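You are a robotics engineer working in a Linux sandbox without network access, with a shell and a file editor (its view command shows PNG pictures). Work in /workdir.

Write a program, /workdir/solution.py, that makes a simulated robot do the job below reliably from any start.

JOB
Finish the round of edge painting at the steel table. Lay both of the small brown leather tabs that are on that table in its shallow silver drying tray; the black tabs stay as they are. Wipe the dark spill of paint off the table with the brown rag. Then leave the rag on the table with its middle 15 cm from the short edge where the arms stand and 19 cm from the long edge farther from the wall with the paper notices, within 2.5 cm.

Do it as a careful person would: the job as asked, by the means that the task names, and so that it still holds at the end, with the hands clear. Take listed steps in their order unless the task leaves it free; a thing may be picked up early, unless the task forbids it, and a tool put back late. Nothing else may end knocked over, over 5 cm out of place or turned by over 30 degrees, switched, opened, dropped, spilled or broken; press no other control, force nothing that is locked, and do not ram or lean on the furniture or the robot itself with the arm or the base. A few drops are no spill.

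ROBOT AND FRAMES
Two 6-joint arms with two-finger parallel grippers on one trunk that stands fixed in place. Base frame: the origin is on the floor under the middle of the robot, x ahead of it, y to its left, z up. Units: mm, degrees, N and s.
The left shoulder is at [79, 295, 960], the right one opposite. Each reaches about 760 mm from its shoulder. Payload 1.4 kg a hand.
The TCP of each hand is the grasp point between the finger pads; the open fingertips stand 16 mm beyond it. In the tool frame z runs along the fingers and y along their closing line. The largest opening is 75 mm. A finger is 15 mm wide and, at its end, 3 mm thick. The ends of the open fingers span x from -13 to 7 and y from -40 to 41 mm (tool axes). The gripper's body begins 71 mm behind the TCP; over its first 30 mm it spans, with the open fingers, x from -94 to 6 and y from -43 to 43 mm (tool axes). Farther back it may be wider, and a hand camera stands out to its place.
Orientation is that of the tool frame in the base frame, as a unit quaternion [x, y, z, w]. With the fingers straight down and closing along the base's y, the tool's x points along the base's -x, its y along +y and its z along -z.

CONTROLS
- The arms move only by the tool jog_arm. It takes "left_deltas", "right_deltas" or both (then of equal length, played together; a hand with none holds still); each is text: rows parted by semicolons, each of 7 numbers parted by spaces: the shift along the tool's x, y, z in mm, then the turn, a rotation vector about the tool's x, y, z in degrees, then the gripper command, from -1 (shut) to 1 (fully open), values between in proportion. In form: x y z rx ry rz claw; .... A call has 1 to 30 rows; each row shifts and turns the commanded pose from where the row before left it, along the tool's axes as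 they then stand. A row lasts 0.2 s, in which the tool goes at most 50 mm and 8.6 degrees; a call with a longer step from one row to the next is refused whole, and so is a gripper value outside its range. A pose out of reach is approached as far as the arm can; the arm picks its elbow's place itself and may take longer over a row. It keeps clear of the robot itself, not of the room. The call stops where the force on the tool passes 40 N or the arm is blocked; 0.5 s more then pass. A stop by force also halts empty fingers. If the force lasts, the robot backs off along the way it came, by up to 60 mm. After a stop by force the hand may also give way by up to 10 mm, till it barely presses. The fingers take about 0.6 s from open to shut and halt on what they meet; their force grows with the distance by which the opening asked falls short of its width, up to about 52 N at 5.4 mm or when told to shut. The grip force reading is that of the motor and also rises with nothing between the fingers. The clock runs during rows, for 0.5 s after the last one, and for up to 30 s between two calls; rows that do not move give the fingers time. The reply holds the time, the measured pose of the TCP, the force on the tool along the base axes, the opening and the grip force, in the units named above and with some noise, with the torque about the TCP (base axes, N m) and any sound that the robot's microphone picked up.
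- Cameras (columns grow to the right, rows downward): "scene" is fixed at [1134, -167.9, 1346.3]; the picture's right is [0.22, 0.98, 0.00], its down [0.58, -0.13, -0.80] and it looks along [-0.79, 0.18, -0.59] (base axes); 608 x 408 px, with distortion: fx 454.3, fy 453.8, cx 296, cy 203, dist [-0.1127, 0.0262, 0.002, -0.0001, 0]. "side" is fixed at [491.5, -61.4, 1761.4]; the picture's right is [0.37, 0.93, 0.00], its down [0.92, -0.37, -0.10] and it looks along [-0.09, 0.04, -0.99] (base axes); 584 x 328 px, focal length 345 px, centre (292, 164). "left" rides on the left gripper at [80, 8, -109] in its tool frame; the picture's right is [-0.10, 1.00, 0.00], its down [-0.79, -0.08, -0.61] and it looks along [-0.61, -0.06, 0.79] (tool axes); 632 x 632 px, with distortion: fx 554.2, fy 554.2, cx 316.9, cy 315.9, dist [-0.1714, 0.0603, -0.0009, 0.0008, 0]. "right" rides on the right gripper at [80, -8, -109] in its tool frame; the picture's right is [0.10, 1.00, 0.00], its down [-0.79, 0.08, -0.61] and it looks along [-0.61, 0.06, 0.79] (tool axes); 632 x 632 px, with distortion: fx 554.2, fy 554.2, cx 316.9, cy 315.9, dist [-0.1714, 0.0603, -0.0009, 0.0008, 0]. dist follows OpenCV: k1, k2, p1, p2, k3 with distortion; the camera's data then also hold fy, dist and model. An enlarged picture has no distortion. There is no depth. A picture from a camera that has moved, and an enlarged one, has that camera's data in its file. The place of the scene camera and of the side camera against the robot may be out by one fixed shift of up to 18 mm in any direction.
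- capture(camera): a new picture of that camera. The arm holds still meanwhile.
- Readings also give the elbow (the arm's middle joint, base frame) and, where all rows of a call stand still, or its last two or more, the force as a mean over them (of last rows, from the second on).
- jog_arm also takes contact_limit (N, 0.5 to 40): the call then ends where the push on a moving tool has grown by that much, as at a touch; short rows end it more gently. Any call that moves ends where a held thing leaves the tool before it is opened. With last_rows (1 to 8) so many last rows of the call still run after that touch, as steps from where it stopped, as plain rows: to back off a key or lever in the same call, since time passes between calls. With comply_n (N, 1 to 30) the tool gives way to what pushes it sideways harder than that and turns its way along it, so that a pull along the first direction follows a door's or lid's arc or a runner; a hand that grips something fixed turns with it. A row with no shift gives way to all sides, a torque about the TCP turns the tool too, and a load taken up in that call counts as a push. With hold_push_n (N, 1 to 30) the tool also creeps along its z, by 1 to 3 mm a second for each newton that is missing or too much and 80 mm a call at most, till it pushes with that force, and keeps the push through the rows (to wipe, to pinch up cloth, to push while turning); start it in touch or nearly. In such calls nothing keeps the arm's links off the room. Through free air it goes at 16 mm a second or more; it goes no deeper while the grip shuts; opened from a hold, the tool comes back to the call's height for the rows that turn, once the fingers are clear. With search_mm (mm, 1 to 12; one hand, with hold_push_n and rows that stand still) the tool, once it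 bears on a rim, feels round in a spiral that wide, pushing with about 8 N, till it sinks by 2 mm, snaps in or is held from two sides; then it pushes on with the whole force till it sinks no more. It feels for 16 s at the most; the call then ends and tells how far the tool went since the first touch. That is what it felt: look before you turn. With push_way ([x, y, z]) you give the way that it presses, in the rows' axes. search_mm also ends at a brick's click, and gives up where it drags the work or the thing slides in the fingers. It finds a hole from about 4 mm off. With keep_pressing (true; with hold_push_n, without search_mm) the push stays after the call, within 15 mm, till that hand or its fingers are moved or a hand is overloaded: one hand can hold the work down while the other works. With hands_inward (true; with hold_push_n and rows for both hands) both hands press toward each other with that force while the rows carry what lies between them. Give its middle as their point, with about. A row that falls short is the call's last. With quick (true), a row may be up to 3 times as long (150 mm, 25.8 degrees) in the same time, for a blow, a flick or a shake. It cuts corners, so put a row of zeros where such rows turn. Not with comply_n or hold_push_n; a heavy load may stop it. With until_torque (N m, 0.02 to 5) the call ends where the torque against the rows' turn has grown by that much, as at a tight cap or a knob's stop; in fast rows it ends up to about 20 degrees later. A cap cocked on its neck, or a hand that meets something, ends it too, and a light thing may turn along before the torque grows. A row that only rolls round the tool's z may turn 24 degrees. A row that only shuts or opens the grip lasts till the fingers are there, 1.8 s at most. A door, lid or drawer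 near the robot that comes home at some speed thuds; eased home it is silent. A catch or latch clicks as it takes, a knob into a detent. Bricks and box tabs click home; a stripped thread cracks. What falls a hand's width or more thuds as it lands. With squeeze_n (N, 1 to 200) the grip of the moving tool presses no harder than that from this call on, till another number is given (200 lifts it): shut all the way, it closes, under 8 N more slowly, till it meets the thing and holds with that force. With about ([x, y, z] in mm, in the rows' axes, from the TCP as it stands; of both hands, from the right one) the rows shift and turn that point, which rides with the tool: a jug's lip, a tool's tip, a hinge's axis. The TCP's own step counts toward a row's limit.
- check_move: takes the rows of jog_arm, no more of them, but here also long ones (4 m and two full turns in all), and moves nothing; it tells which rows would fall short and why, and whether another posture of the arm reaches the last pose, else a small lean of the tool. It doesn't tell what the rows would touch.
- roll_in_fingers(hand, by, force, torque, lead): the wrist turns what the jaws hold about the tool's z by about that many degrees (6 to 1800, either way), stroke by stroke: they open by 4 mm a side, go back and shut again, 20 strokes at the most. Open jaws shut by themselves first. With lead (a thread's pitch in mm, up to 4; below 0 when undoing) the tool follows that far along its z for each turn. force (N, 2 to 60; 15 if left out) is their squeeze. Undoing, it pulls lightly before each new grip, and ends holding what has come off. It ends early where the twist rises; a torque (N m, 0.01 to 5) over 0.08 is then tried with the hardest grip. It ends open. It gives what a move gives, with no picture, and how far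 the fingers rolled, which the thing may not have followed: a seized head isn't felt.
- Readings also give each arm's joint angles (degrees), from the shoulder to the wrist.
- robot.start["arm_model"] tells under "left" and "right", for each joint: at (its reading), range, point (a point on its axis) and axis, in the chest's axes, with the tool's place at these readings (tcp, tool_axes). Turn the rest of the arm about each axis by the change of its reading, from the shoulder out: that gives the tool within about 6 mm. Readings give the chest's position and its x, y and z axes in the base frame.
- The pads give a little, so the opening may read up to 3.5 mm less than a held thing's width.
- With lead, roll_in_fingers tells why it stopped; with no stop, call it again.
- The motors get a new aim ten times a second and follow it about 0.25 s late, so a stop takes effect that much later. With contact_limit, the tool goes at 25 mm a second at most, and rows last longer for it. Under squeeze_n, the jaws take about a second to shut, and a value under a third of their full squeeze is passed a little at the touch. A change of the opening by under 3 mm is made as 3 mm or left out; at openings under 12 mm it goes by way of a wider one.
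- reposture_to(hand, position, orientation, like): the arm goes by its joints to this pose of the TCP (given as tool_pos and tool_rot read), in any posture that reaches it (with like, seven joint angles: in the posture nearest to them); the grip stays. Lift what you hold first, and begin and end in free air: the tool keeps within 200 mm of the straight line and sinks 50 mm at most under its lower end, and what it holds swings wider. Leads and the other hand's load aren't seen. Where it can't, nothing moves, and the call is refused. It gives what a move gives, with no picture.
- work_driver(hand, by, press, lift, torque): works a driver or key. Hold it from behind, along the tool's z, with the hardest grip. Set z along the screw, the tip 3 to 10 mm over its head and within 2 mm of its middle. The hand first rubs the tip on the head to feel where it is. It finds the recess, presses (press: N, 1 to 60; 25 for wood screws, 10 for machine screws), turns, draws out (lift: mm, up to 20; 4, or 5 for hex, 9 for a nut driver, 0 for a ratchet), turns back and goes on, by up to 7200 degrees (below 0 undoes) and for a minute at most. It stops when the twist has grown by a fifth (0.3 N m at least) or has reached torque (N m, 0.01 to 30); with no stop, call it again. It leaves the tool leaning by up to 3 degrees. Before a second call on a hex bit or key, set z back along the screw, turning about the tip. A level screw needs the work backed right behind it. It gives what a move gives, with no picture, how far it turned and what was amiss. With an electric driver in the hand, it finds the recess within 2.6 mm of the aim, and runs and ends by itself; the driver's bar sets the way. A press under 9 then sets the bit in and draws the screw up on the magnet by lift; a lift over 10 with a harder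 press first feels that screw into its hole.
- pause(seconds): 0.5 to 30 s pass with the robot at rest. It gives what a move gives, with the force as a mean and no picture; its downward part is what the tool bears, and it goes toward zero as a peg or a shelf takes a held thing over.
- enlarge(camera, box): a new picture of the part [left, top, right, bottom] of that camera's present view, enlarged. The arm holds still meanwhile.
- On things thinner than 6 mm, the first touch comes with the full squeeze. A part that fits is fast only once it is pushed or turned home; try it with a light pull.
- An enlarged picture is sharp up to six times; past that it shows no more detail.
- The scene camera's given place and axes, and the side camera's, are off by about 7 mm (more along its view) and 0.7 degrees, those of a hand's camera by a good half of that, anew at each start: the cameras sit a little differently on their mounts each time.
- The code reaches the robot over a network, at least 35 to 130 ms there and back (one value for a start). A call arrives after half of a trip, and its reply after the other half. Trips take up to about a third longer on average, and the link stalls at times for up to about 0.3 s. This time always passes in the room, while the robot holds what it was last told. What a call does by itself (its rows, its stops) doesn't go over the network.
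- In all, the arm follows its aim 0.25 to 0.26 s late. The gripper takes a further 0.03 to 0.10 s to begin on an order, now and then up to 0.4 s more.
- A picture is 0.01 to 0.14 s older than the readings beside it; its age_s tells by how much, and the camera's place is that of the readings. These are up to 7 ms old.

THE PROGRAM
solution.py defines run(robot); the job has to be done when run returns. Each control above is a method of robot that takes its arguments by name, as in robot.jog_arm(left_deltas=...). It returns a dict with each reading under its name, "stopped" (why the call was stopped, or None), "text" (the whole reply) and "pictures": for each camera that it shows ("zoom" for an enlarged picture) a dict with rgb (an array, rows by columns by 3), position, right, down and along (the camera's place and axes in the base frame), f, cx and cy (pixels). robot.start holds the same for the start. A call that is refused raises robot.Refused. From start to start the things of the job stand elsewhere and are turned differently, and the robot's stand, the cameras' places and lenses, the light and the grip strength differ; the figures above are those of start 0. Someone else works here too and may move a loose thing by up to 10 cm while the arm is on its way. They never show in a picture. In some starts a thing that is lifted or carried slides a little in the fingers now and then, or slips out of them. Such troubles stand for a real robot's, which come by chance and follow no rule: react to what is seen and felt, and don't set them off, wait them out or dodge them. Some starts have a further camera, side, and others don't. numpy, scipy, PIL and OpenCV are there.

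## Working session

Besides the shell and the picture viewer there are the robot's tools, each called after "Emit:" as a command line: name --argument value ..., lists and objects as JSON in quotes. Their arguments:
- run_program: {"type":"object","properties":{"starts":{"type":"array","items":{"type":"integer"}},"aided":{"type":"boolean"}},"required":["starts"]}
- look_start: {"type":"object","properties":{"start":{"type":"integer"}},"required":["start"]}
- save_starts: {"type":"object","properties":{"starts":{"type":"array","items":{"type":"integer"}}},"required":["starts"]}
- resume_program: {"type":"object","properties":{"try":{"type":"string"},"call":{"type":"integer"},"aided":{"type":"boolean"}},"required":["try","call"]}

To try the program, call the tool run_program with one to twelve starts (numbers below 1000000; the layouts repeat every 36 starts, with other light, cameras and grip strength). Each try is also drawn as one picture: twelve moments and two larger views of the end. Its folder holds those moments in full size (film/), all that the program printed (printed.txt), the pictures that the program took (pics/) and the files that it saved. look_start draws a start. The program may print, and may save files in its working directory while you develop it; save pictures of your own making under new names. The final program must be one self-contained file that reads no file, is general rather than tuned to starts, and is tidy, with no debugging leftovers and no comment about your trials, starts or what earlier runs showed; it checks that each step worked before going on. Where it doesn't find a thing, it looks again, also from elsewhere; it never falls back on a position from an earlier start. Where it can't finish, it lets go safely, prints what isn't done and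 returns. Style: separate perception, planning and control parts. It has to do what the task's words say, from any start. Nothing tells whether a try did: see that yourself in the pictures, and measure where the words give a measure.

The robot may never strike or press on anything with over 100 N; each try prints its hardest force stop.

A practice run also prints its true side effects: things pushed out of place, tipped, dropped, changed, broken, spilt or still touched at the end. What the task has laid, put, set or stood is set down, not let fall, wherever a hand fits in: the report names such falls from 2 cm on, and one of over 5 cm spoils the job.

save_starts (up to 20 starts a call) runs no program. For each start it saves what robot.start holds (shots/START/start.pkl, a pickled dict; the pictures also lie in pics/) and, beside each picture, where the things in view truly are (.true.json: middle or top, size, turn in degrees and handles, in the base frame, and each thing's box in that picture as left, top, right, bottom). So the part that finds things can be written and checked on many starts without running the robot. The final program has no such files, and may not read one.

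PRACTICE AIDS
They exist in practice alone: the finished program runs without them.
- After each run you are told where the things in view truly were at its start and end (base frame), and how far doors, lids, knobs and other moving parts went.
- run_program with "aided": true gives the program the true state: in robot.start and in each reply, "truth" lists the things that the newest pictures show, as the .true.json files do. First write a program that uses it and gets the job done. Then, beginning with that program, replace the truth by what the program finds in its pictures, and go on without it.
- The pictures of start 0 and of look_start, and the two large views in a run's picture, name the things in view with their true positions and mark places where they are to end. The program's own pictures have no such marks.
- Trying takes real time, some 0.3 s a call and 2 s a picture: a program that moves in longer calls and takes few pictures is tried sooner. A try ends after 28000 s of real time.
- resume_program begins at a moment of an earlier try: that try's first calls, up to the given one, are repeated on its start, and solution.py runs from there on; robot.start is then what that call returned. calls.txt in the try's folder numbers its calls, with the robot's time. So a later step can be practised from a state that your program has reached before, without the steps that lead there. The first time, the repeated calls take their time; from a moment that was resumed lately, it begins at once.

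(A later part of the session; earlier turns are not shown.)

```bash
cd /workdir; for d in 5 10 7; do echo == $d; cut -c1-200 runs/029_start$d/res.txt | sed 's/  */ /g'; done
```

```text
== 5
kind 0 lean 6 gap 14.5 dz -3 tilt 2 held 14.5 tilt 6.0 down 25.2
kind 90 lean 0 gap 30.0 dz -0 tilt 2 held 30.0 tilt 4.0 down 40.9
kind 0 lean 0 gap 14.5 dz 2 tilt 3 held 14.5 tilt 6.0 down 25.2
kind 0 lean 30 gap 14.3 dz -2 tilt 1 held 14.3 tilt 25.0 down 25.2
kind 90 lean -12 gap 30.0 dz -0 tilt 1 held 30.0 tilt 18.0 down 40.9
kind 90 lean 18 gap 30.0 dz 0 tilt 2 held 30.0 tilt 6.0 down 40.9
kind 0 lean 18 gap 14.3 dz -1 tilt 1 held 14.3 tilt 6.0 down 25.2
unreach 0 -18
kind 0 lean 0 gap 14.1 dz 3 tilt 16 held 14.1 tilt 18.0 down 25.0
unreach 0 -18
kind 90 lean 18 gap 30.0 dz -1 tilt 2 held 30.0 tilt 13.0 down 40.9
kind 0 lean 30 TROUBLE the tab is not to be seen where it was 21.0 [ 6.3 2.8 15.8] flew [ -3.3 -4.8 -14.8] dist 6 0.0
kind 0 lean 18 gap 14.3 dz -1 tilt 1 held 14.3 tilt 12.0 down 25.2
kind 90 lean 0 gap 30.0 dz 5 tilt 1 held 30.0 tilt 5.0 down 40.9
unreach 90 -12
kind 0 lean -18 gap 14.3 dz -2 tilt 1 held 14.3 tilt 22.0 down 25.2
kind 90 lean -12 TROUBLE the tab did not come up with the hand 0.0 [ 7.4 -6.1 1.8] flew [ 9.6 -3.9 -0.8] dist 10 0.0
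kind 0 lean 18 gap 1.9 dz 6 tilt 91 held 1.9 tilt 90.0 down 24.8
TROUBLE the tab is not to be seen where it was 24.8 [ 3.2 -10.8 48.2] flew [ 2.8 5.8 -40.2] dist 6 90.0
gone
== 10
kind 0 lean 6 gap 14.4 dz -3 tilt 1 held 14.4 tilt 3.0 down 24.8
kind 90 lean -12 gap 29.9 dz -2 tilt 8 held 29.9 tilt 19.0 down 40.7
kind 0 lean 18 gap 14.4 dz -4 tilt 2 held 14.4 tilt 6.0 down 24.8
kind 0 lean 30 gap 14.0 dz -7 tilt 12 held 14.0 tilt 15.0 down 24.8
kind 90 lean 0 gap 29.9 dz 3 tilt 6 held 29.9 tilt 10.0 down 40.7
kind 0 lean 0 gap 14.0 dz -1 tilt 17 TROUBLE ng left the tool; the commanded pose is now t 0.0 [ 53.7 -20.9 36. ] flew [ 33.3 -101.1 -35. ] dist 106 180.0
unreach 0 -18
kind 90 lean 18 gap 30.2 dz -5 tilt 178 held 30.2 tilt 165.0 down 41.0
kind 90 lean -12 gap 30.2 dz 3 tilt 175 held 30.2 tilt 166.0 down 41.0
kind 90 lean 18 gap 30.2 dz -4 tilt 178 held 30.2 tilt 168.0 down 40.7
kind 0 lean 18 gap 14.0 dz -3 tilt 170 held 14.0 tilt 171.0 down 24.8
kind 90 lean 0 gap 30.2 dz 1 tilt 179 held 30.2 tilt 174.0 down 40.7
kind 0 lean 0 gap 14.4 dz -2 tilt 179 held 14.4 tilt 173.0 down 25.2
unreach 0 -18
kind 0 lean 30 gap 14.0 dz -7 tilt 162 TROUBLE ng left the tool; the commanded pose is now t 0.0 [10.4 -6.5 37.8] flew [ 37.6 -6.5 -36.8] dist 38 180.0
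unreach 0 -18
kind 90 lean 18 gap 30.2 dz -4 tilt 179 held 30.2 tilt 173.0 down 40.7
kind 0 lean 30 TROUBLE the fingers missed the tab 21.6 [2.7 0.7 4.8] flew [-4.7 -6.7 -3.8] dist 8 180.0
kind 90 lean 0 gap 29.9 dz 4 tilt 171 held 29.9 tilt 168.0 down 40.3
unreach 90 -12
kind 0 lean 0 gap 14.0 dz 3 tilt 165 held 14.0 tilt 163.0 down 24.8
kind 0 lean 18 gap 14.4 dz -4 tilt 180 held 14.4 tilt 172.0 down 24.8
== 7
kind 0 lean 6 gap 14.3 dz -6 tilt 3 held 14.3 tilt 7.0 down 25.1
kind 0 lean 18 gap 14.3 dz -9 tilt 2 held 14.3 tilt 14.0 down 25.1
kind 90 lean 0 gap 29.8 dz -2 tilt 7 held 29.8 tilt 17.0 down 40.6
kind 0 lean 30 TROUBLE the tab is not to be seen where it was 21.5 [ 6.5 -0.1 13.2] flew [ -2.5 -10.9 -12.2] dist 11 0.0
kind 90 lean -12 gap 30.1 dz 2 tilt 2 held 30.1 tilt 20.0 down 40.7
kind 0 lean 0 gap 14.3 dz -1 tilt 2 held 14.3 tilt 8.0 down 25.1
kind 90 lean 18 gap 30.0 dz -4 tilt 5 held 30.0 tilt 9.0 down 40.7
kind 0 lean -18 gap 14.3 dz -2 tilt 1 held 14.3 tilt 20.0 down 25.1
kind 0 lean -18 TROUBLE the fingers did not get over the tab 21.2 [ 4.9 -5.4 0.9] flew [ 2.1 -6.6 0.1] dist 7 0.0
kind 90 lean 18 TROUBLE the tab did not come up with the hand 0.0 [ 3.6 1.3 33.9] flew [-16.6 -10.3 -32.9] dist 20 0.0
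kind 0 lean 30 TROUBLE the tab did not come up with the hand 1.8 [-1.8 -0.4 37.6] flew [ -6.2 -25.6 -36.6] dist 26 180.0
kind 90 lean 0 gap 30.1 dz -3 tilt 178 held 30.1 tilt 171.0 down 40.8
kind 0 lean 0 gap 14.3 dz -4 tilt 179 held 14.3 tilt 174.0 down 25.0
kind 90 lean -12 gap 30.1 dz -4 tilt 178 held 30.1 tilt 154.0 down 40.8
kind 0 lean 18 gap 13.9 dz -5 tilt 164 held 13.9 tilt 155.0 down 24.5
kind 90 lean 18 gap 30.1 dz -7 tilt 178 held 30.1 tilt 172.0 down 40.8
kind 0 lean -18 gap 14.2 dz -0 tilt 179 TROUBLE ng left the tool; the commanded pose is now t 0.0 [ 0.5 -2.2 35.1] flew [ 14.5 -18.8 -34.1] dist 24 0.0
kind 0 lean 30 gap 14.3 dz -15 tilt 4 held 14.3 tilt 5.0 down 25.0
TROUBLE the tab is not to be seen where it was 25.1 [ 3.1 -2. 53. ] flew [ 15.9 -6. -52. ] dist 17 0.0
kind 90 lean 0 gap 29.8 dz -3 tilt 5 held 29.8 tilt 2.0 down 40.6
kind 0 lean 18 gap 14.3 dz -7 tilt 2 held 14.3 tilt 9.0 down 25.1
kind 90 lean -12 gap 29.8 dz 1 tilt 6 held 29.8 tilt 10.0 down 40.4
kind 0 lean 0 gap 1.8 dz 1 tilt 91 held 1.8 tilt 84.0 down 24.7
TROUBLE the tab is not to be seen where it was 25.0 [ 0.7 -8.7 47. ] flew [ 3.3 2.7 -46. ] dist 4 0.0
```

```bash
cd /workdir; ls; wc -l src/*.py; cat build.sh; cat src/a_head.py src/b_see.py
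```

```text
__pycache__
build.sh
exp
pics
runs
shots
solution.py
src
start0
tools
view
   59 src/a_head.py
  444 src/b_see.py
  162 src/c_plan.py
  230 src/d_arm.py
  321 src/e_job.py
 1216 total
#!/bin/sh
cd /workdir && cat src/*.py $@ > solution.py && python3 -m py_compile solution.py && wc -l solution.py
"""Edge-painting round: brown tabs into the tray, spill wiped up, rag left at its place.

Lengths are in mm, angles in degrees, places in the robot's base frame.
"""
from dataclasses import dataclass, replace

import cv2
import numpy as np
from scipy.ndimage import map_coordinates
from scipy.optimize import least_squares
from scipy.spatial import ConvexHull
from scipy.spatial.transform import Rotation

UP = np.array([0.0, 0.0, 1.0])
TABLE_Z = 750.0
TAB_SIZE = np.array([31.0, 16.0, 2.0])
TAB_FACE = (31.1, 14.98, 6.7)           # length, width and corner radius inside the bevel
TRAY_SIZE = np.array([180.0, 130.0, 16.0])
BOX_HEIGHT = 58.0
RAG_HEIGHT = 12.0
RAG_PLACE = {180: 150.0, 90: 190.0}     # bearing of a table edge (the arms', the one away from the wall): distance
WORK_AREA = np.array([520.0, 0.0, TABLE_Z])
WORK_RADIUS = 420.0
CLEAR_Z = TABLE_Z + 100.0               # from here up, a hand passes over all that is on the table

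FINGERTIP = np.array([0.0, 0.0, 16.0])  # between the fingertips, in the tool frame
FINGER_OUTLINE = np.array([             # of one fingertip as its hand's camera sees it, from the pad out
    [-12.1, 0, 8.7], [-6.1, 0, 15.4], [4.9, 0, 14.8], [4.9, 1, 15.0],
    [4.9, 2, 15.8], [4.9, 3.1, 14.7], [4.9, 7.5, -10.3]])
HAND_CAMERA = np.array([80.0, 0.0, -109.0])
FULL_GAP = 75.0
FULL_SQUEEZE = 200.0                    # N; more than the gripper has


class Trouble(Exception):
    """A step did not work out."""


class NotFound(Trouble):
    """A search of the whole work area was in vain."""


def turn(axis, degrees):
    return Rotation.from_rotvec(np.radians(degrees) * np.asarray(axis, float))


def heading(degrees):
    return np.array([np.cos(np.radians(degrees)), np.sin(np.radians(degrees)), 0.0])


def bearing(vector):
    return np.degrees(np.arctan2(vector[1], vector[0]))


def apart(a, b):
    """Distance between two places, seen from above."""
    return np.hypot(a[0] - b[0], a[1] - b[1])


# ---------------------------------------------------------------- perception

@dataclass
class Flat:
    """A flat thing: the middle of its top, and its axes (x lengthwise, z out of the top)."""
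    middle: np.ndarray
    axes: Rotation

    @property
    def normal(self):
        return self.axes.apply(UP)

    def to_base(self, points):
        points = np.asarray(points, float)
        return self.middle + points @ self.axes.as_matrix().T[:points.shape[-1]]

    def to_own(self, points):
        return (np.asarray(points, float) - self.middle) @ self.axes.as_matrix()


def level_at(middle, yaw=0.0):
    return Flat(np.asarray(middle, float), turn(UP, yaw))


class View:
    """A picture with the camera that took it."""

    def __init__(self, picture, offset=0.0, cast=None, hidden=()):
        self.rgb = picture["rgb"].astype(np.float32)
        self.origin = np.asarray(picture["position"], float) + offset
        self.axes = np.array([picture["right"], picture["down"], picture["along"]], float)
        self.focal = np.array([picture["f"], picture.get("fy", picture["f"])], float)
        self.centre = np.array([picture["cx"], picture["cy"]], float)
        self.dist = np.asarray(picture.get("dist", np.zeros(5)), float)
        self.size = np.array(self.rgb.shape[1::-1])
        logs = np.log(cv2.GaussianBlur(self.rgb, (0, 0), 1.0) + 4)
        tint = logs[..., :2] - logs[..., 1:]
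        self.grey = self.rgb.mean(axis=2)
        if cast is None:
            neutral = (self.grey > 40) & (self.grey < 230) & (np.abs(tint).max(axis=2) < 0.15)
            cast = np.median(tint[neutral], axis=0) if neutral.any() else np.zeros(2)
        self.cast = cast
        self.red, self.yellow = np.float32(np.moveaxis(tint - cast, 2, 0))
        self.free = np.ones(self.grey.shape, np.uint8)
        for body in hidden:
            cv2.fillConvexPoly(self.free, cv2.convexHull(np.int32(self.project(body))), 0)

    def project(self, points):
        seen = (np.asarray(points, float) - self.origin) @ self.axes.T
        depth = np.maximum(seen[..., 2], 1e-3)
        x, y = seen[..., 0] / depth, seen[..., 1] / depth
        k1, k2, p1, p2, k3 = self.dist
        r2 = np.minimum(x * x + y * y, 1.2)
        gain = 1 + r2 * (k1 + r2 * (k2 + r2 * k3))
        bent = np.stack([x * gain + 2 * p1 * x * y + p2 * (r2 + 2 * x * x),
                         y * gain + p1 * (r2 + 2 * y * y) + 2 * p2 * x * y], axis=-1)
        return np.clip(bent * self.focal + self.centre, -5000, 5000)

    def rays(self, pixels):
        bent = (np.asarray(pixels, float).reshape(-1, 1, 2) - self.centre) / self.focal
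        flat = cv2.undistortPoints(bent, np.eye(3), self.dist).reshape(-1, 2)
        return np.c_[flat, np.ones(len(flat))] @ self.axes

    def on_level(self, pixels, z):
        rays = self.rays(pixels)
        return self.origin + rays * (z - self.origin[2]) / np.minimum(rays[:, 2:], -1e-3)

    def from_above(self, plane, half, step, *layers):
        """A square of the plane, rows along its x, columns along its y: what is in sight, then the layers."""
        ticks = np.arange(-half, half + step / 2, step)
        pixels = np.float32(self.project(plane.to_base(np.stack(np.meshgrid(ticks, ticks, indexing="ij"), -1))))
        in_sight = cv2.remap(self.free, pixels, None, cv2.INTER_NEAREST)
        maps = [cv2.remap(layer, pixels, None, cv2.INTER_LINEAR, borderMode=cv2.BORDER_REPLICATE)
                for layer in layers]
        return (cv2.erode(in_sight, np.ones((5, 5), np.uint8)) > 0, *maps)

    def box_round(self, point, radius):
        """The square of the picture that holds a ball round the point."""
        half = np.clip(radius * self.focal[0] / np.linalg.norm(point - self.origin),
                       self.size[0] / 12, self.size.min() / 2)
        middle = np.clip(self.project(point), half, self.size - half)
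        return [int(v) for v in (*(middle - half), *(middle + half))]


def hand_bodies(gap):
    """Corners of the fingers and of the gripper's body, in the tool frame."""
    finger = np.array([[7, -1, 17], [7, 5, 17], [-8, -1, 17], [-14, -1, 8], [7, 10, -10],
                       [0, 30, -55], [0, 30, -75], [-60, -1, -60], [0, -1, -75]]) + [0, gap / 2, 0]
    body = [[x, y, z] for x in (8, -94) for y in (-75, 75) for z in (-62, -90)]
    return [finger, finger * [1, -1, 1], np.array(body)]


def measure_camera_offset(view, pos, rot, gap):
    """How far a hand's camera sits from its given place (tool axes), told by the fingertips; or None."""
    logs = np.log(cv2.GaussianBlur(view.rgb.max(axis=2), (0, 0), 0.8) + 10)
    tips, pixels = [], []
    for side in (-1, 1):
        corners = pos + rot.apply((FINGER_OUTLINE + [0, gap / 2, 0]) * [1, side, 1])
        drawn = view.project(corners)
        run = np.r_[0, np.cumsum(np.linalg.norm(np.diff(drawn, axis=0), axis=1))]
        ticks = np.arange(0, run[-1], 1.5)
        line = np.c_[np.interp(ticks, run, drawn[:, 0]), np.interp(ticks, run, drawn[:, 1])]
        out = side * np.gradient(line, axis=0)[:, ::-1] * [1, -1]
        out *= 1.2 / np.linalg.norm(out, axis=1, keepdims=True)
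        weight = 1.0 + 3.0 * (np.abs(ticks - run[3]) < 7)
        shift = np.zeros(2)
        for span, step in ((40, 1.0), (1, 0.2)):
            shifts = shift + np.stack(np.meshgrid(*[np.arange(-span, span + step / 2, step)] * 2), -1).reshape(-1, 1, 2)
            outer, inner = (cv2.remap(logs, np.float32(line + shifts + way), None, cv2.INTER_LINEAR)
                            for way in (out, -out))
            match = np.tanh((outer - inner) / 0.3) @ weight / weight.sum()
            shift = shifts[np.argmax(match), 0]
        if match.max() < 0.7:
            return None
        tips.append(corners[3])
        pixels.append(drawn[3] + shift)
    fit = least_squares(lambda v: (view.project(np.array(tips) - rot.apply(v)) - pixels).ravel(), np.zeros(3))
    return fit.x if np.abs(fit.fun).max() < 2.0 and np.linalg.norm(fit.x) < 18 else None


def brown_patches(view, z=TABLE_Z + TAB_SIZE[2]):
    """Rough poses of the patches that have the brown tabs' colour and about their size."""
    mask = np.uint8((view.red > 0.22) & (view.yellow > 0.07))
    for outline in cv2.findContours(mask, cv2.RETR_EXTERNAL, cv2.CHAIN_APPROX_NONE)[0]:
        if len(outline) < 10:
            continue
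        moments = cv2.moments(np.float32(view.on_level(outline, z)[:, :2]))
        if not 60 < moments["m00"] < 1200:
            continue
        inside = cv2.drawContours(np.zeros_like(mask), [outline], 0, 1, -1) > 0
        red, yellow = np.median(view.red[inside]), np.median(view.yellow[inside])
        if red > 0.28 and 0.35 * red < yellow < 1.05 * red:
            yaw = np.degrees(np.arctan2(2 * moments["mu11"], moments["mu20"] - moments["mu02"])) / 2
            middle = [moments["m10"] / moments["m00"], moments["m01"] / moments["m00"], z]
            yield level_at(middle, yaw)


def is_brown_at(view, place):
    """Whether a brown tab's face or edge shows at a place."""
    column, row = np.int32(view.project(place))
    return np.percentile((view.red + view.yellow)[row - 8:row + 9, column - 8:column + 9], 85) > 0.2


def off_outline(points, length, width, radius):
    """Signed distance from a rounded rectangle."""
    over = np.abs(points) - [length / 2 - radius, width / 2 - radius]
    return np.linalg.norm(np.maximum(over, 0), axis=-1) + np.minimum(over.max(axis=-1), 0) - radius


def outline_points(length, width, radius, count):
    """Points along a rounded rectangle, with their outward normals."""
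    ways = np.array([heading(a)[:2] for a in np.arange(count) * 360 / count]) * [length, width]
    points = ways / 2
    for _ in range(4):
        out = np.sign(points) * np.maximum(np.abs(points) - [length / 2 - radius, width / 2 - radius], 0)
        out /= np.linalg.norm(out, axis=1, keepdims=True)
        points = points - out * off_outline(points, length, width, radius)[:, None]
    return points, out


def face_border(view, tones, tab, span):
    """Pixels where, going outward near the expected outline, the colour of a tab's top has fallen to half."""
    points, out = outline_points(*TAB_FACE, 120)
    ticks = np.arange(-span - 0.5, span, 0.03)
    probes = view.project(tab.to_base(points[:, None] + ticks[:, None] * out[:, None]))
    across = cv2.remap(tones, np.float32(probes), None, cv2.INTER_LINEAR)
    inside = across[:, :16].mean(axis=1, keepdims=True)
    ended = (across < inside / 2).any(axis=2)
    found = np.flatnonzero(ended.any(axis=1) & (inside[:, 0] > [8, 2]).all(axis=1))
    return probes[found, ended[found].argmax(axis=1)]


def nearest_patch(view, place, reach):
    patches = [patch for patch in brown_patches(view, place[2]) if apart(patch.middle, place) < reach]
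    return min(patches, key=lambda patch: apart(patch.middle, place), default=None)


def off_face(tab, view, rays):
    """How far outside the outline of a tab's face the rays meet its plane, as the camera sees it."""
    eye, ways = tab.to_own(view.origin), rays @ tab.axes.as_matrix()
    points = (eye - ways * eye[2] / np.minimum(ways[:, 2:], -0.05))[:, :2]
    off = off_outline(points, *TAB_FACE)
    out = np.c_[[off_outline(points + way, *TAB_FACE) - off for way in np.eye(2) * 0.01]].T / 0.01
    return off * np.sqrt(np.maximum(1 - (out @ eye[:2] / np.linalg.norm(eye)) ** 2, 0.02))


def adjust_tab(tab, view, pixels, slack, same_slope=False):
    """The pose near the given one whose outline best meets the pixels, and how far each of them is off then."""
    rays = view.rays(pixels)

    def pose(v):
        return Flat(tab.middle + v[:3], tab.axes * turn(UP * v[3] if same_slope else v[3:], 1.0))

    fit = least_squares(lambda v: off_face(pose(v), view, rays), np.zeros(4 if same_slope else 6),
                        loss="cauchy", f_scale=slack, max_nfev=40)
    return pose(fit.x), np.abs(fit.fun)


def fit_tab(view, guess, same_slope):
    """The pose of the brown tab at about the guess, from its known outline in an enlarged picture; or None.

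    Where the slope is taken over from the guess, part of the tab may be hidden. Else it may lie at any slope.
    """
    r, g, b = cv2.split(cv2.GaussianBlur(view.rgb, (0, 0), 1.5))
    r, b = r * np.exp(-view.cast[0]), b * np.exp(view.cast[1])
    tones = np.float32(np.dstack([r - b, (r + b) / 2 - g]))     # the second tells the face from its tan bevel
    brown = (view.red > 0.25) & (view.yellow > 0.07)
    if not brown.any():
        return None
    face = np.uint8(brown & (tones > np.median(tones[brown], axis=0) / 2).all(axis=2))
    contours = cv2.findContours(cv2.morphologyEx(face, cv2.MORPH_OPEN, np.ones((5, 5), np.uint8)),
                                cv2.RETR_EXTERNAL, cv2.CHAIN_APPROX_NONE)[0]
    contours = [contour[:, 0] for contour in contours if len(contour) > 120]
    if not contours:
        return None
    pixels = min(contours, key=lambda contour: np.linalg.norm(contour.mean(axis=0) - view.project(guess.middle)))
    pixels = pixels[::len(pixels) // 60]
    starts = [guess]
    if not same_slope:
        starts += [Flat(guess.middle, guess.axes * turn(heading(way), 45)) for way in range(0, 360, 90)]
    fits = []
    for start in starts:
        tab, _ = adjust_tab(start, view, pixels, 1.0, same_slope)
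        for span in (2.5, 1.2, 0.7):
            border = face_border(view, tones, tab, span)
            if len(border) < 50:
                break
            tab, off = adjust_tab(tab, view, border, span / 8, same_slope)
        else:
            if np.sum(off < 0.2) > (70 if same_slope else 90) and tab.normal[2] > -0.2:
                fits.append((np.minimum(off, 0.2).mean() - 0.002 * len(off) - 0.01 * tab.normal[2], tab))
    if not fits:
        return None
    tab = min(fits, key=lambda fit: fit[0])[1]
    flipped = (guess.axes.inv() * tab.axes).as_matrix()[0, 0] < 0
    return Flat(tab.middle, tab.axes * turn(UP, 180 * flipped))


class Clearance:
    """The distance, round a tab, to the nearest outline of anything else."""
    HALF, STEP = 36.0, 0.25

    def __init__(self, view, tab):
        logs = np.log(cv2.GaussianBlur(view.grey, (0, 0), 1.0) + 10)
        in_sight, logs = view.from_above(tab, self.HALF, self.STEP, logs)
        fine, coarse = (np.hypot(*np.gradient(cv2.GaussianBlur(logs, (0, 0), s / self.STEP), self.STEP))
                        for s in (0.15, 1.0))
        own = off_outline(np.moveaxis(np.indices(logs.shape), 0, 2) * self.STEP - self.HALF, *TAB_FACE) < 2.0
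        self.edges = (fine - coarse > 0.08) & in_sight & ~own
        self.distance = cv2.distanceTransform(np.uint8(~self.edges), cv2.DIST_L2, 5) * self.STEP

    def least(self, points):
        return map_coordinates(self.distance, (points.T + self.HALF) / self.STEP, order=1, mode="nearest").min()


class Box:
    """The paint box, as seen from above."""

    def __init__(self, points):
        hull = ConvexHull(points[:, :2])
        self.sides, self.area = hull.equations, hull.volume
        self.middle = np.r_[points[:, :2].mean(axis=0), TABLE_Z]

    def distance(self, points):
        return (points[..., :2] @ self.sides[:, :2].T + self.sides[:, 2]).max(axis=-1)


def find_box(view):
    """The largest pink patch of about the paint box's size; or None."""
    step = 2.0
    plane = level_at(WORK_AREA + BOX_HEIGHT * UP)
    in_sight, red, yellow = view.from_above(plane, WORK_RADIUS, step, view.red, view.yellow)
    pink = cv2.morphologyEx(np.uint8(in_sight & (red > 0.4) & (yellow < -0.1)), cv2.MORPH_OPEN, np.ones((2, 2), np.uint8))
    count, labels = cv2.connectedComponents(cv2.dilate(pink, np.ones((9, 9), np.uint8)))
    patches = [np.argwhere((labels == k) & (pink > 0)) * step - WORK_RADIUS for k in range(1, count)]
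    boxes = [Box(plane.to_base(patch)) for patch in patches if len(patch) > 500]
    return max((box for box in boxes if 9000 < box.area < 40000), key=lambda box: box.area, default=None)


def find_tray(view, near, reach):
    """The tray's rim within reach of a place: an even field with straight edges on all four sides; or None."""
    step = 2.0
    half = reach + np.linalg.norm(TRAY_SIZE[:2]) / 2
    along, across = np.int32(TRAY_SIZE[:2] / 2 / step - 1)
    logs = np.log(cv2.GaussianBlur(view.grey, (0, 0), 0.8) + 20)
    best, tray = 0.65, None
    for yaw in range(-90, 90, 3):
        plane = level_at([near[0], near[1], TABLE_Z + TRAY_SIZE[2]], yaw)
        in_sight, field = view.from_above(plane, half, step, logs)
        dx, dy = (np.abs(slope) for slope in np.gradient(field))
        seen = np.float32(in_sight)

        def mean(values, size):
            return cv2.blur(np.float32(values) * seen, size) / (cv2.blur(seen, size) + 0.05)

        ends = mean(cv2.dilate(np.uint8(dx > 0.04 + 3 * dy), np.ones((5, 1), np.uint8)), (2 * across - 12, 1))
        flanks = mean(cv2.dilate(np.uint8(dy > 0.04 + 3 * dx), np.ones((1, 5), np.uint8)), (1, 2 * along - 12))
        sides = np.sort([np.roll(ends, along, 0), np.roll(ends, -along, 0),
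                         np.roll(flanks, across, 1), np.roll(flanks, -across, 1)], axis=0)
        clutter = mean(dx + dy > 0.05, (2 * across - 16, 2 * along - 16))
        score = cv2.GaussianBlur(np.float32(sides.mean(axis=0) + sides[0] / 2 - 2 * clutter), (0, 0), 1.0)
        offsets = np.moveaxis(np.indices(score.shape), 0, 2) * step - half
        score[np.linalg.norm(offsets, axis=2) > reach] = 0
        if score.max() > best:
            best, tray = score.max(), Flat(plane.to_base(offsets.reshape(-1, 2)[score.argmax()]), plane.axes)
    return tray


def lies_in(tray, place):
    return np.all(np.abs(tray.to_own(place)[:2]) < TRAY_SIZE[:2] / 2 - 4)


@dataclass
class Rag:
    middle: np.ndarray
    outline: np.ndarray
    area: float
    whole: bool         # nothing of it is hidden or cut off

    def depth_at(self, place):
        """How far a place lies inside the outline."""
        return cv2.pointPolygonTest(np.float32(self.outline[:, :2]), (float(place[0]), float(place[1])), True)


def find_rag(view, near, reach):
    """The largest dull brown patch of a rag's size within reach of a place; or None."""
    step, half = 2.0, reach + 130.0
    plane = level_at([near[0], near[1], TABLE_Z + RAG_HEIGHT])
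    in_sight, red, yellow, grey = view.from_above(plane, half, step, view.red, view.yellow, view.grey)
    disc = cv2.getStructuringElement(cv2.MORPH_ELLIPSE, (13, 13))
    mask = np.uint8(in_sight & (red > 0.075) & (red < 0.4) & (grey < 190))
    mask = cv2.morphologyEx(cv2.morphologyEx(mask, cv2.MORPH_CLOSE, np.ones((3, 3), np.uint8)), cv2.MORPH_OPEN, disc)
    rags = []
    for outline in cv2.findContours(mask, cv2.RETR_EXTERNAL, cv2.CHAIN_APPROX_NONE)[0]:
        inside = cv2.drawContours(np.zeros_like(mask), [outline], 0, 1, -1)
        area = inside.sum() * step ** 2
        middle = plane.to_base(np.argwhere(inside).mean(axis=0) * step - half)
        dull = np.median(yellow[inside > 0]) < 0.6 * np.median(red[inside > 0]) < 0.17
        if dull and 4000 < area < 45000 and apart(middle, near) < reach:
            whole = in_sight[cv2.dilate(inside, np.ones((5, 5), np.uint8)) > 0].all()
            rags.append(Rag(middle, plane.to_base(outline[:, 0, ::-1] * step - half), area, whole))
    return max(rags, key=lambda rag: rag.area, default=None)


def find_table_edge(view, inside, way):
    """The distance from a place on the table to the first long straight edge at about that bearing; or None."""
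    step, half = 1.5, 480.0
    plane = level_at([inside[0], inside[1], TABLE_Z], way)
    in_sight, logs = view.from_above(plane, half, step, np.log(cv2.GaussianBlur(view.grey, (0, 0), 0.8) + 20))
    across, along = (np.abs(slope) for slope in np.gradient(cv2.GaussianBlur(logs, (0, 0), sigmaX=5.0, sigmaY=0.8)))
    crest = (across >= np.roll(across, 1, 0)) & (across > np.roll(across, -1, 0))
    out, side = (np.argwhere(in_sight & crest & (across > 0.012 + 5 * along)) * step - half).T
    ahead = (out > 60) & (np.abs(side) < 260)
    out, side = out[ahead], side[ahead]
    slants = np.radians(np.arange(-7, 7.1, 0.25))
    votes = np.array([np.histogram(out * np.cos(a) + side * np.sin(a), np.arange(0, half, step))[0] for a in slants])
    length = cv2.blur(np.float32(votes), (2, 1)) * 2 * step
    enough = np.flatnonzero(length.max(axis=0) > max(170.0, 0.5 * length.max()))
    if not len(enough):
        return None
    return (enough[0] + length[:, enough[0]:enough[0] + 6].max(axis=0).argmax()) * step


def rag_to_edges(view, near):
    """The distances from the rag's middle to the table's edges that this picture tells, by the edge's bearing."""
    rag = find_rag(view, near, 180)
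    if rag is None or not rag.whole:
        return {}
    distances = {way: find_table_edge(view, rag.middle, way) for way in RAG_PLACE}
    return {way: distance for way, distance in distances.items() if distance is not None}


@dataclass
class Spill:
    middle: np.ndarray
    outline: np.ndarray
    evidence: float


def step_outward(logs, points, ways):
    """The sudden part of the rise in brightness at these points of a map, along these ways."""
    def at(distance):
        return map_coordinates(logs, np.moveaxis(points + distance * ways, -1, 0), order=1, mode="nearest")

    return 1.5 * (at(1.5) - at(-1.5)) - 0.5 * (at(4.5) - at(-4.5))


def trace_rim(logs, centre):
    """The smooth loop round a centre along which it gets sharply brighter outward, and the share of it that does."""
    ways, radii = np.array([heading(a)[:2] for a in range(0, 360, 4)]), np.arange(12.0, 56.0)
    gain = np.tanh(step_outward(logs, centre + radii[:, None, None] * ways, ways).T / 0.05)
    bend = 0.1 * (radii - radii[:, None]) ** 2
    total, sources = np.zeros(len(radii)), []
    for row in np.tile(gain, (3, 1)):
        sources.append((total - bend).argmax(axis=1))
        total = (total - bend).max(axis=1) + row
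    track = [total.argmax()]
    for source in sources[:0:-1]:
        track.append(source[track[-1]])
    track = np.array(track[::-1][len(ways):2 * len(ways)])
    return centre + radii[track, None] * ways, np.mean(gain[np.arange(len(ways)), track] > 0.45)


def find_spill(view, near, reach):
    """A puddle: a dark, sharply rimmed patch on the bare steel, with no hard edges in it or about it; or None."""
    half = reach + 70.0
    plane = level_at([near[0], near[1], TABLE_Z])
    in_sight, logs, red = view.from_above(plane, half, 1.0, np.log(view.grey + 20), view.red)
    fine, coarse = (np.hypot(*np.gradient(cv2.GaussianBlur(logs, (0, 0), s))) for s in (1.0, 3.0))
    foreign = cv2.morphologyEx(np.uint8(~in_sight | (np.abs(red) > 0.08)), cv2.MORPH_OPEN, np.ones((5, 5), np.uint8))
    edges = np.uint8(fine - coarse > 0.008) & (1 - cv2.dilate(foreign, np.ones((13, 13), np.uint8)))
    edges = cv2.morphologyEx(edges, cv2.MORPH_CLOSE, np.ones((5, 5), np.uint8))
    hard = (fine - coarse > 0.05) | (foreign > 0)
    spills = []
    for contour in cv2.findContours(edges, cv2.RETR_EXTERNAL, cv2.CHAIN_APPROX_NONE)[0]:
        (column, row), sides, _ = cv2.minAreaRect(contour)
        if min(sides) < 22 or max(sides) > 120 or np.hypot(row - half, column - half) > reach:
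            continue
        line, rimmed = trace_rim(cv2.GaussianBlur(logs, (0, 0), 0.7), np.array([row, column]))
        inside = cv2.fillPoly(np.zeros_like(edges), [np.int32(line[:, ::-1] + 0.5)], 1)
        from_rim = cv2.distanceTransform(1 - inside, cv2.DIST_L2, 3) + cv2.distanceTransform(inside, cv2.DIST_L2, 3)
        about = (from_rim > 4) & ((inside > 0) | (from_rim < 10))
        if inside.sum() > 900:
            spills.append(Spill(plane.to_base(np.argwhere(inside).mean(axis=0) - half), plane.to_base(line - half),
                                rimmed - 3 * hard[about].mean()))
    return max(spills, key=lambda spill: spill.evidence, default=None)


def stain_left(view, spill):
    """The step in brightness across the spill's former outline, as a share; None where that is out of sight."""
    half = 90.0
    plane = level_at(spill.middle)
    in_sight, logs, red = view.from_above(plane, half, 1.0, np.log(view.grey + 20), view.red)
    bare = cv2.erode(np.uint8(in_sight & (np.abs(cv2.blur(red, (3, 3))) < 0.08)), np.ones((13, 13), np.uint8))
    line = plane.to_own(spill.outline)[:, :2]
    line = line[map_coordinates(bare, (line + half).T, order=0) > 0]
    if len(line) < 0.7 * len(spill.outline):
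        return None
    shifts = np.stack(np.meshgrid(*[np.arange(-8, 9)] * 2), -1).reshape(-1, 1, 2)
    steps = step_outward(cv2.GaussianBlur(logs, (0, 0), 0.7), line + half + shifts,
                         line / np.linalg.norm(line, axis=1, keepdims=True))
    return np.median(steps, axis=1).max()
```

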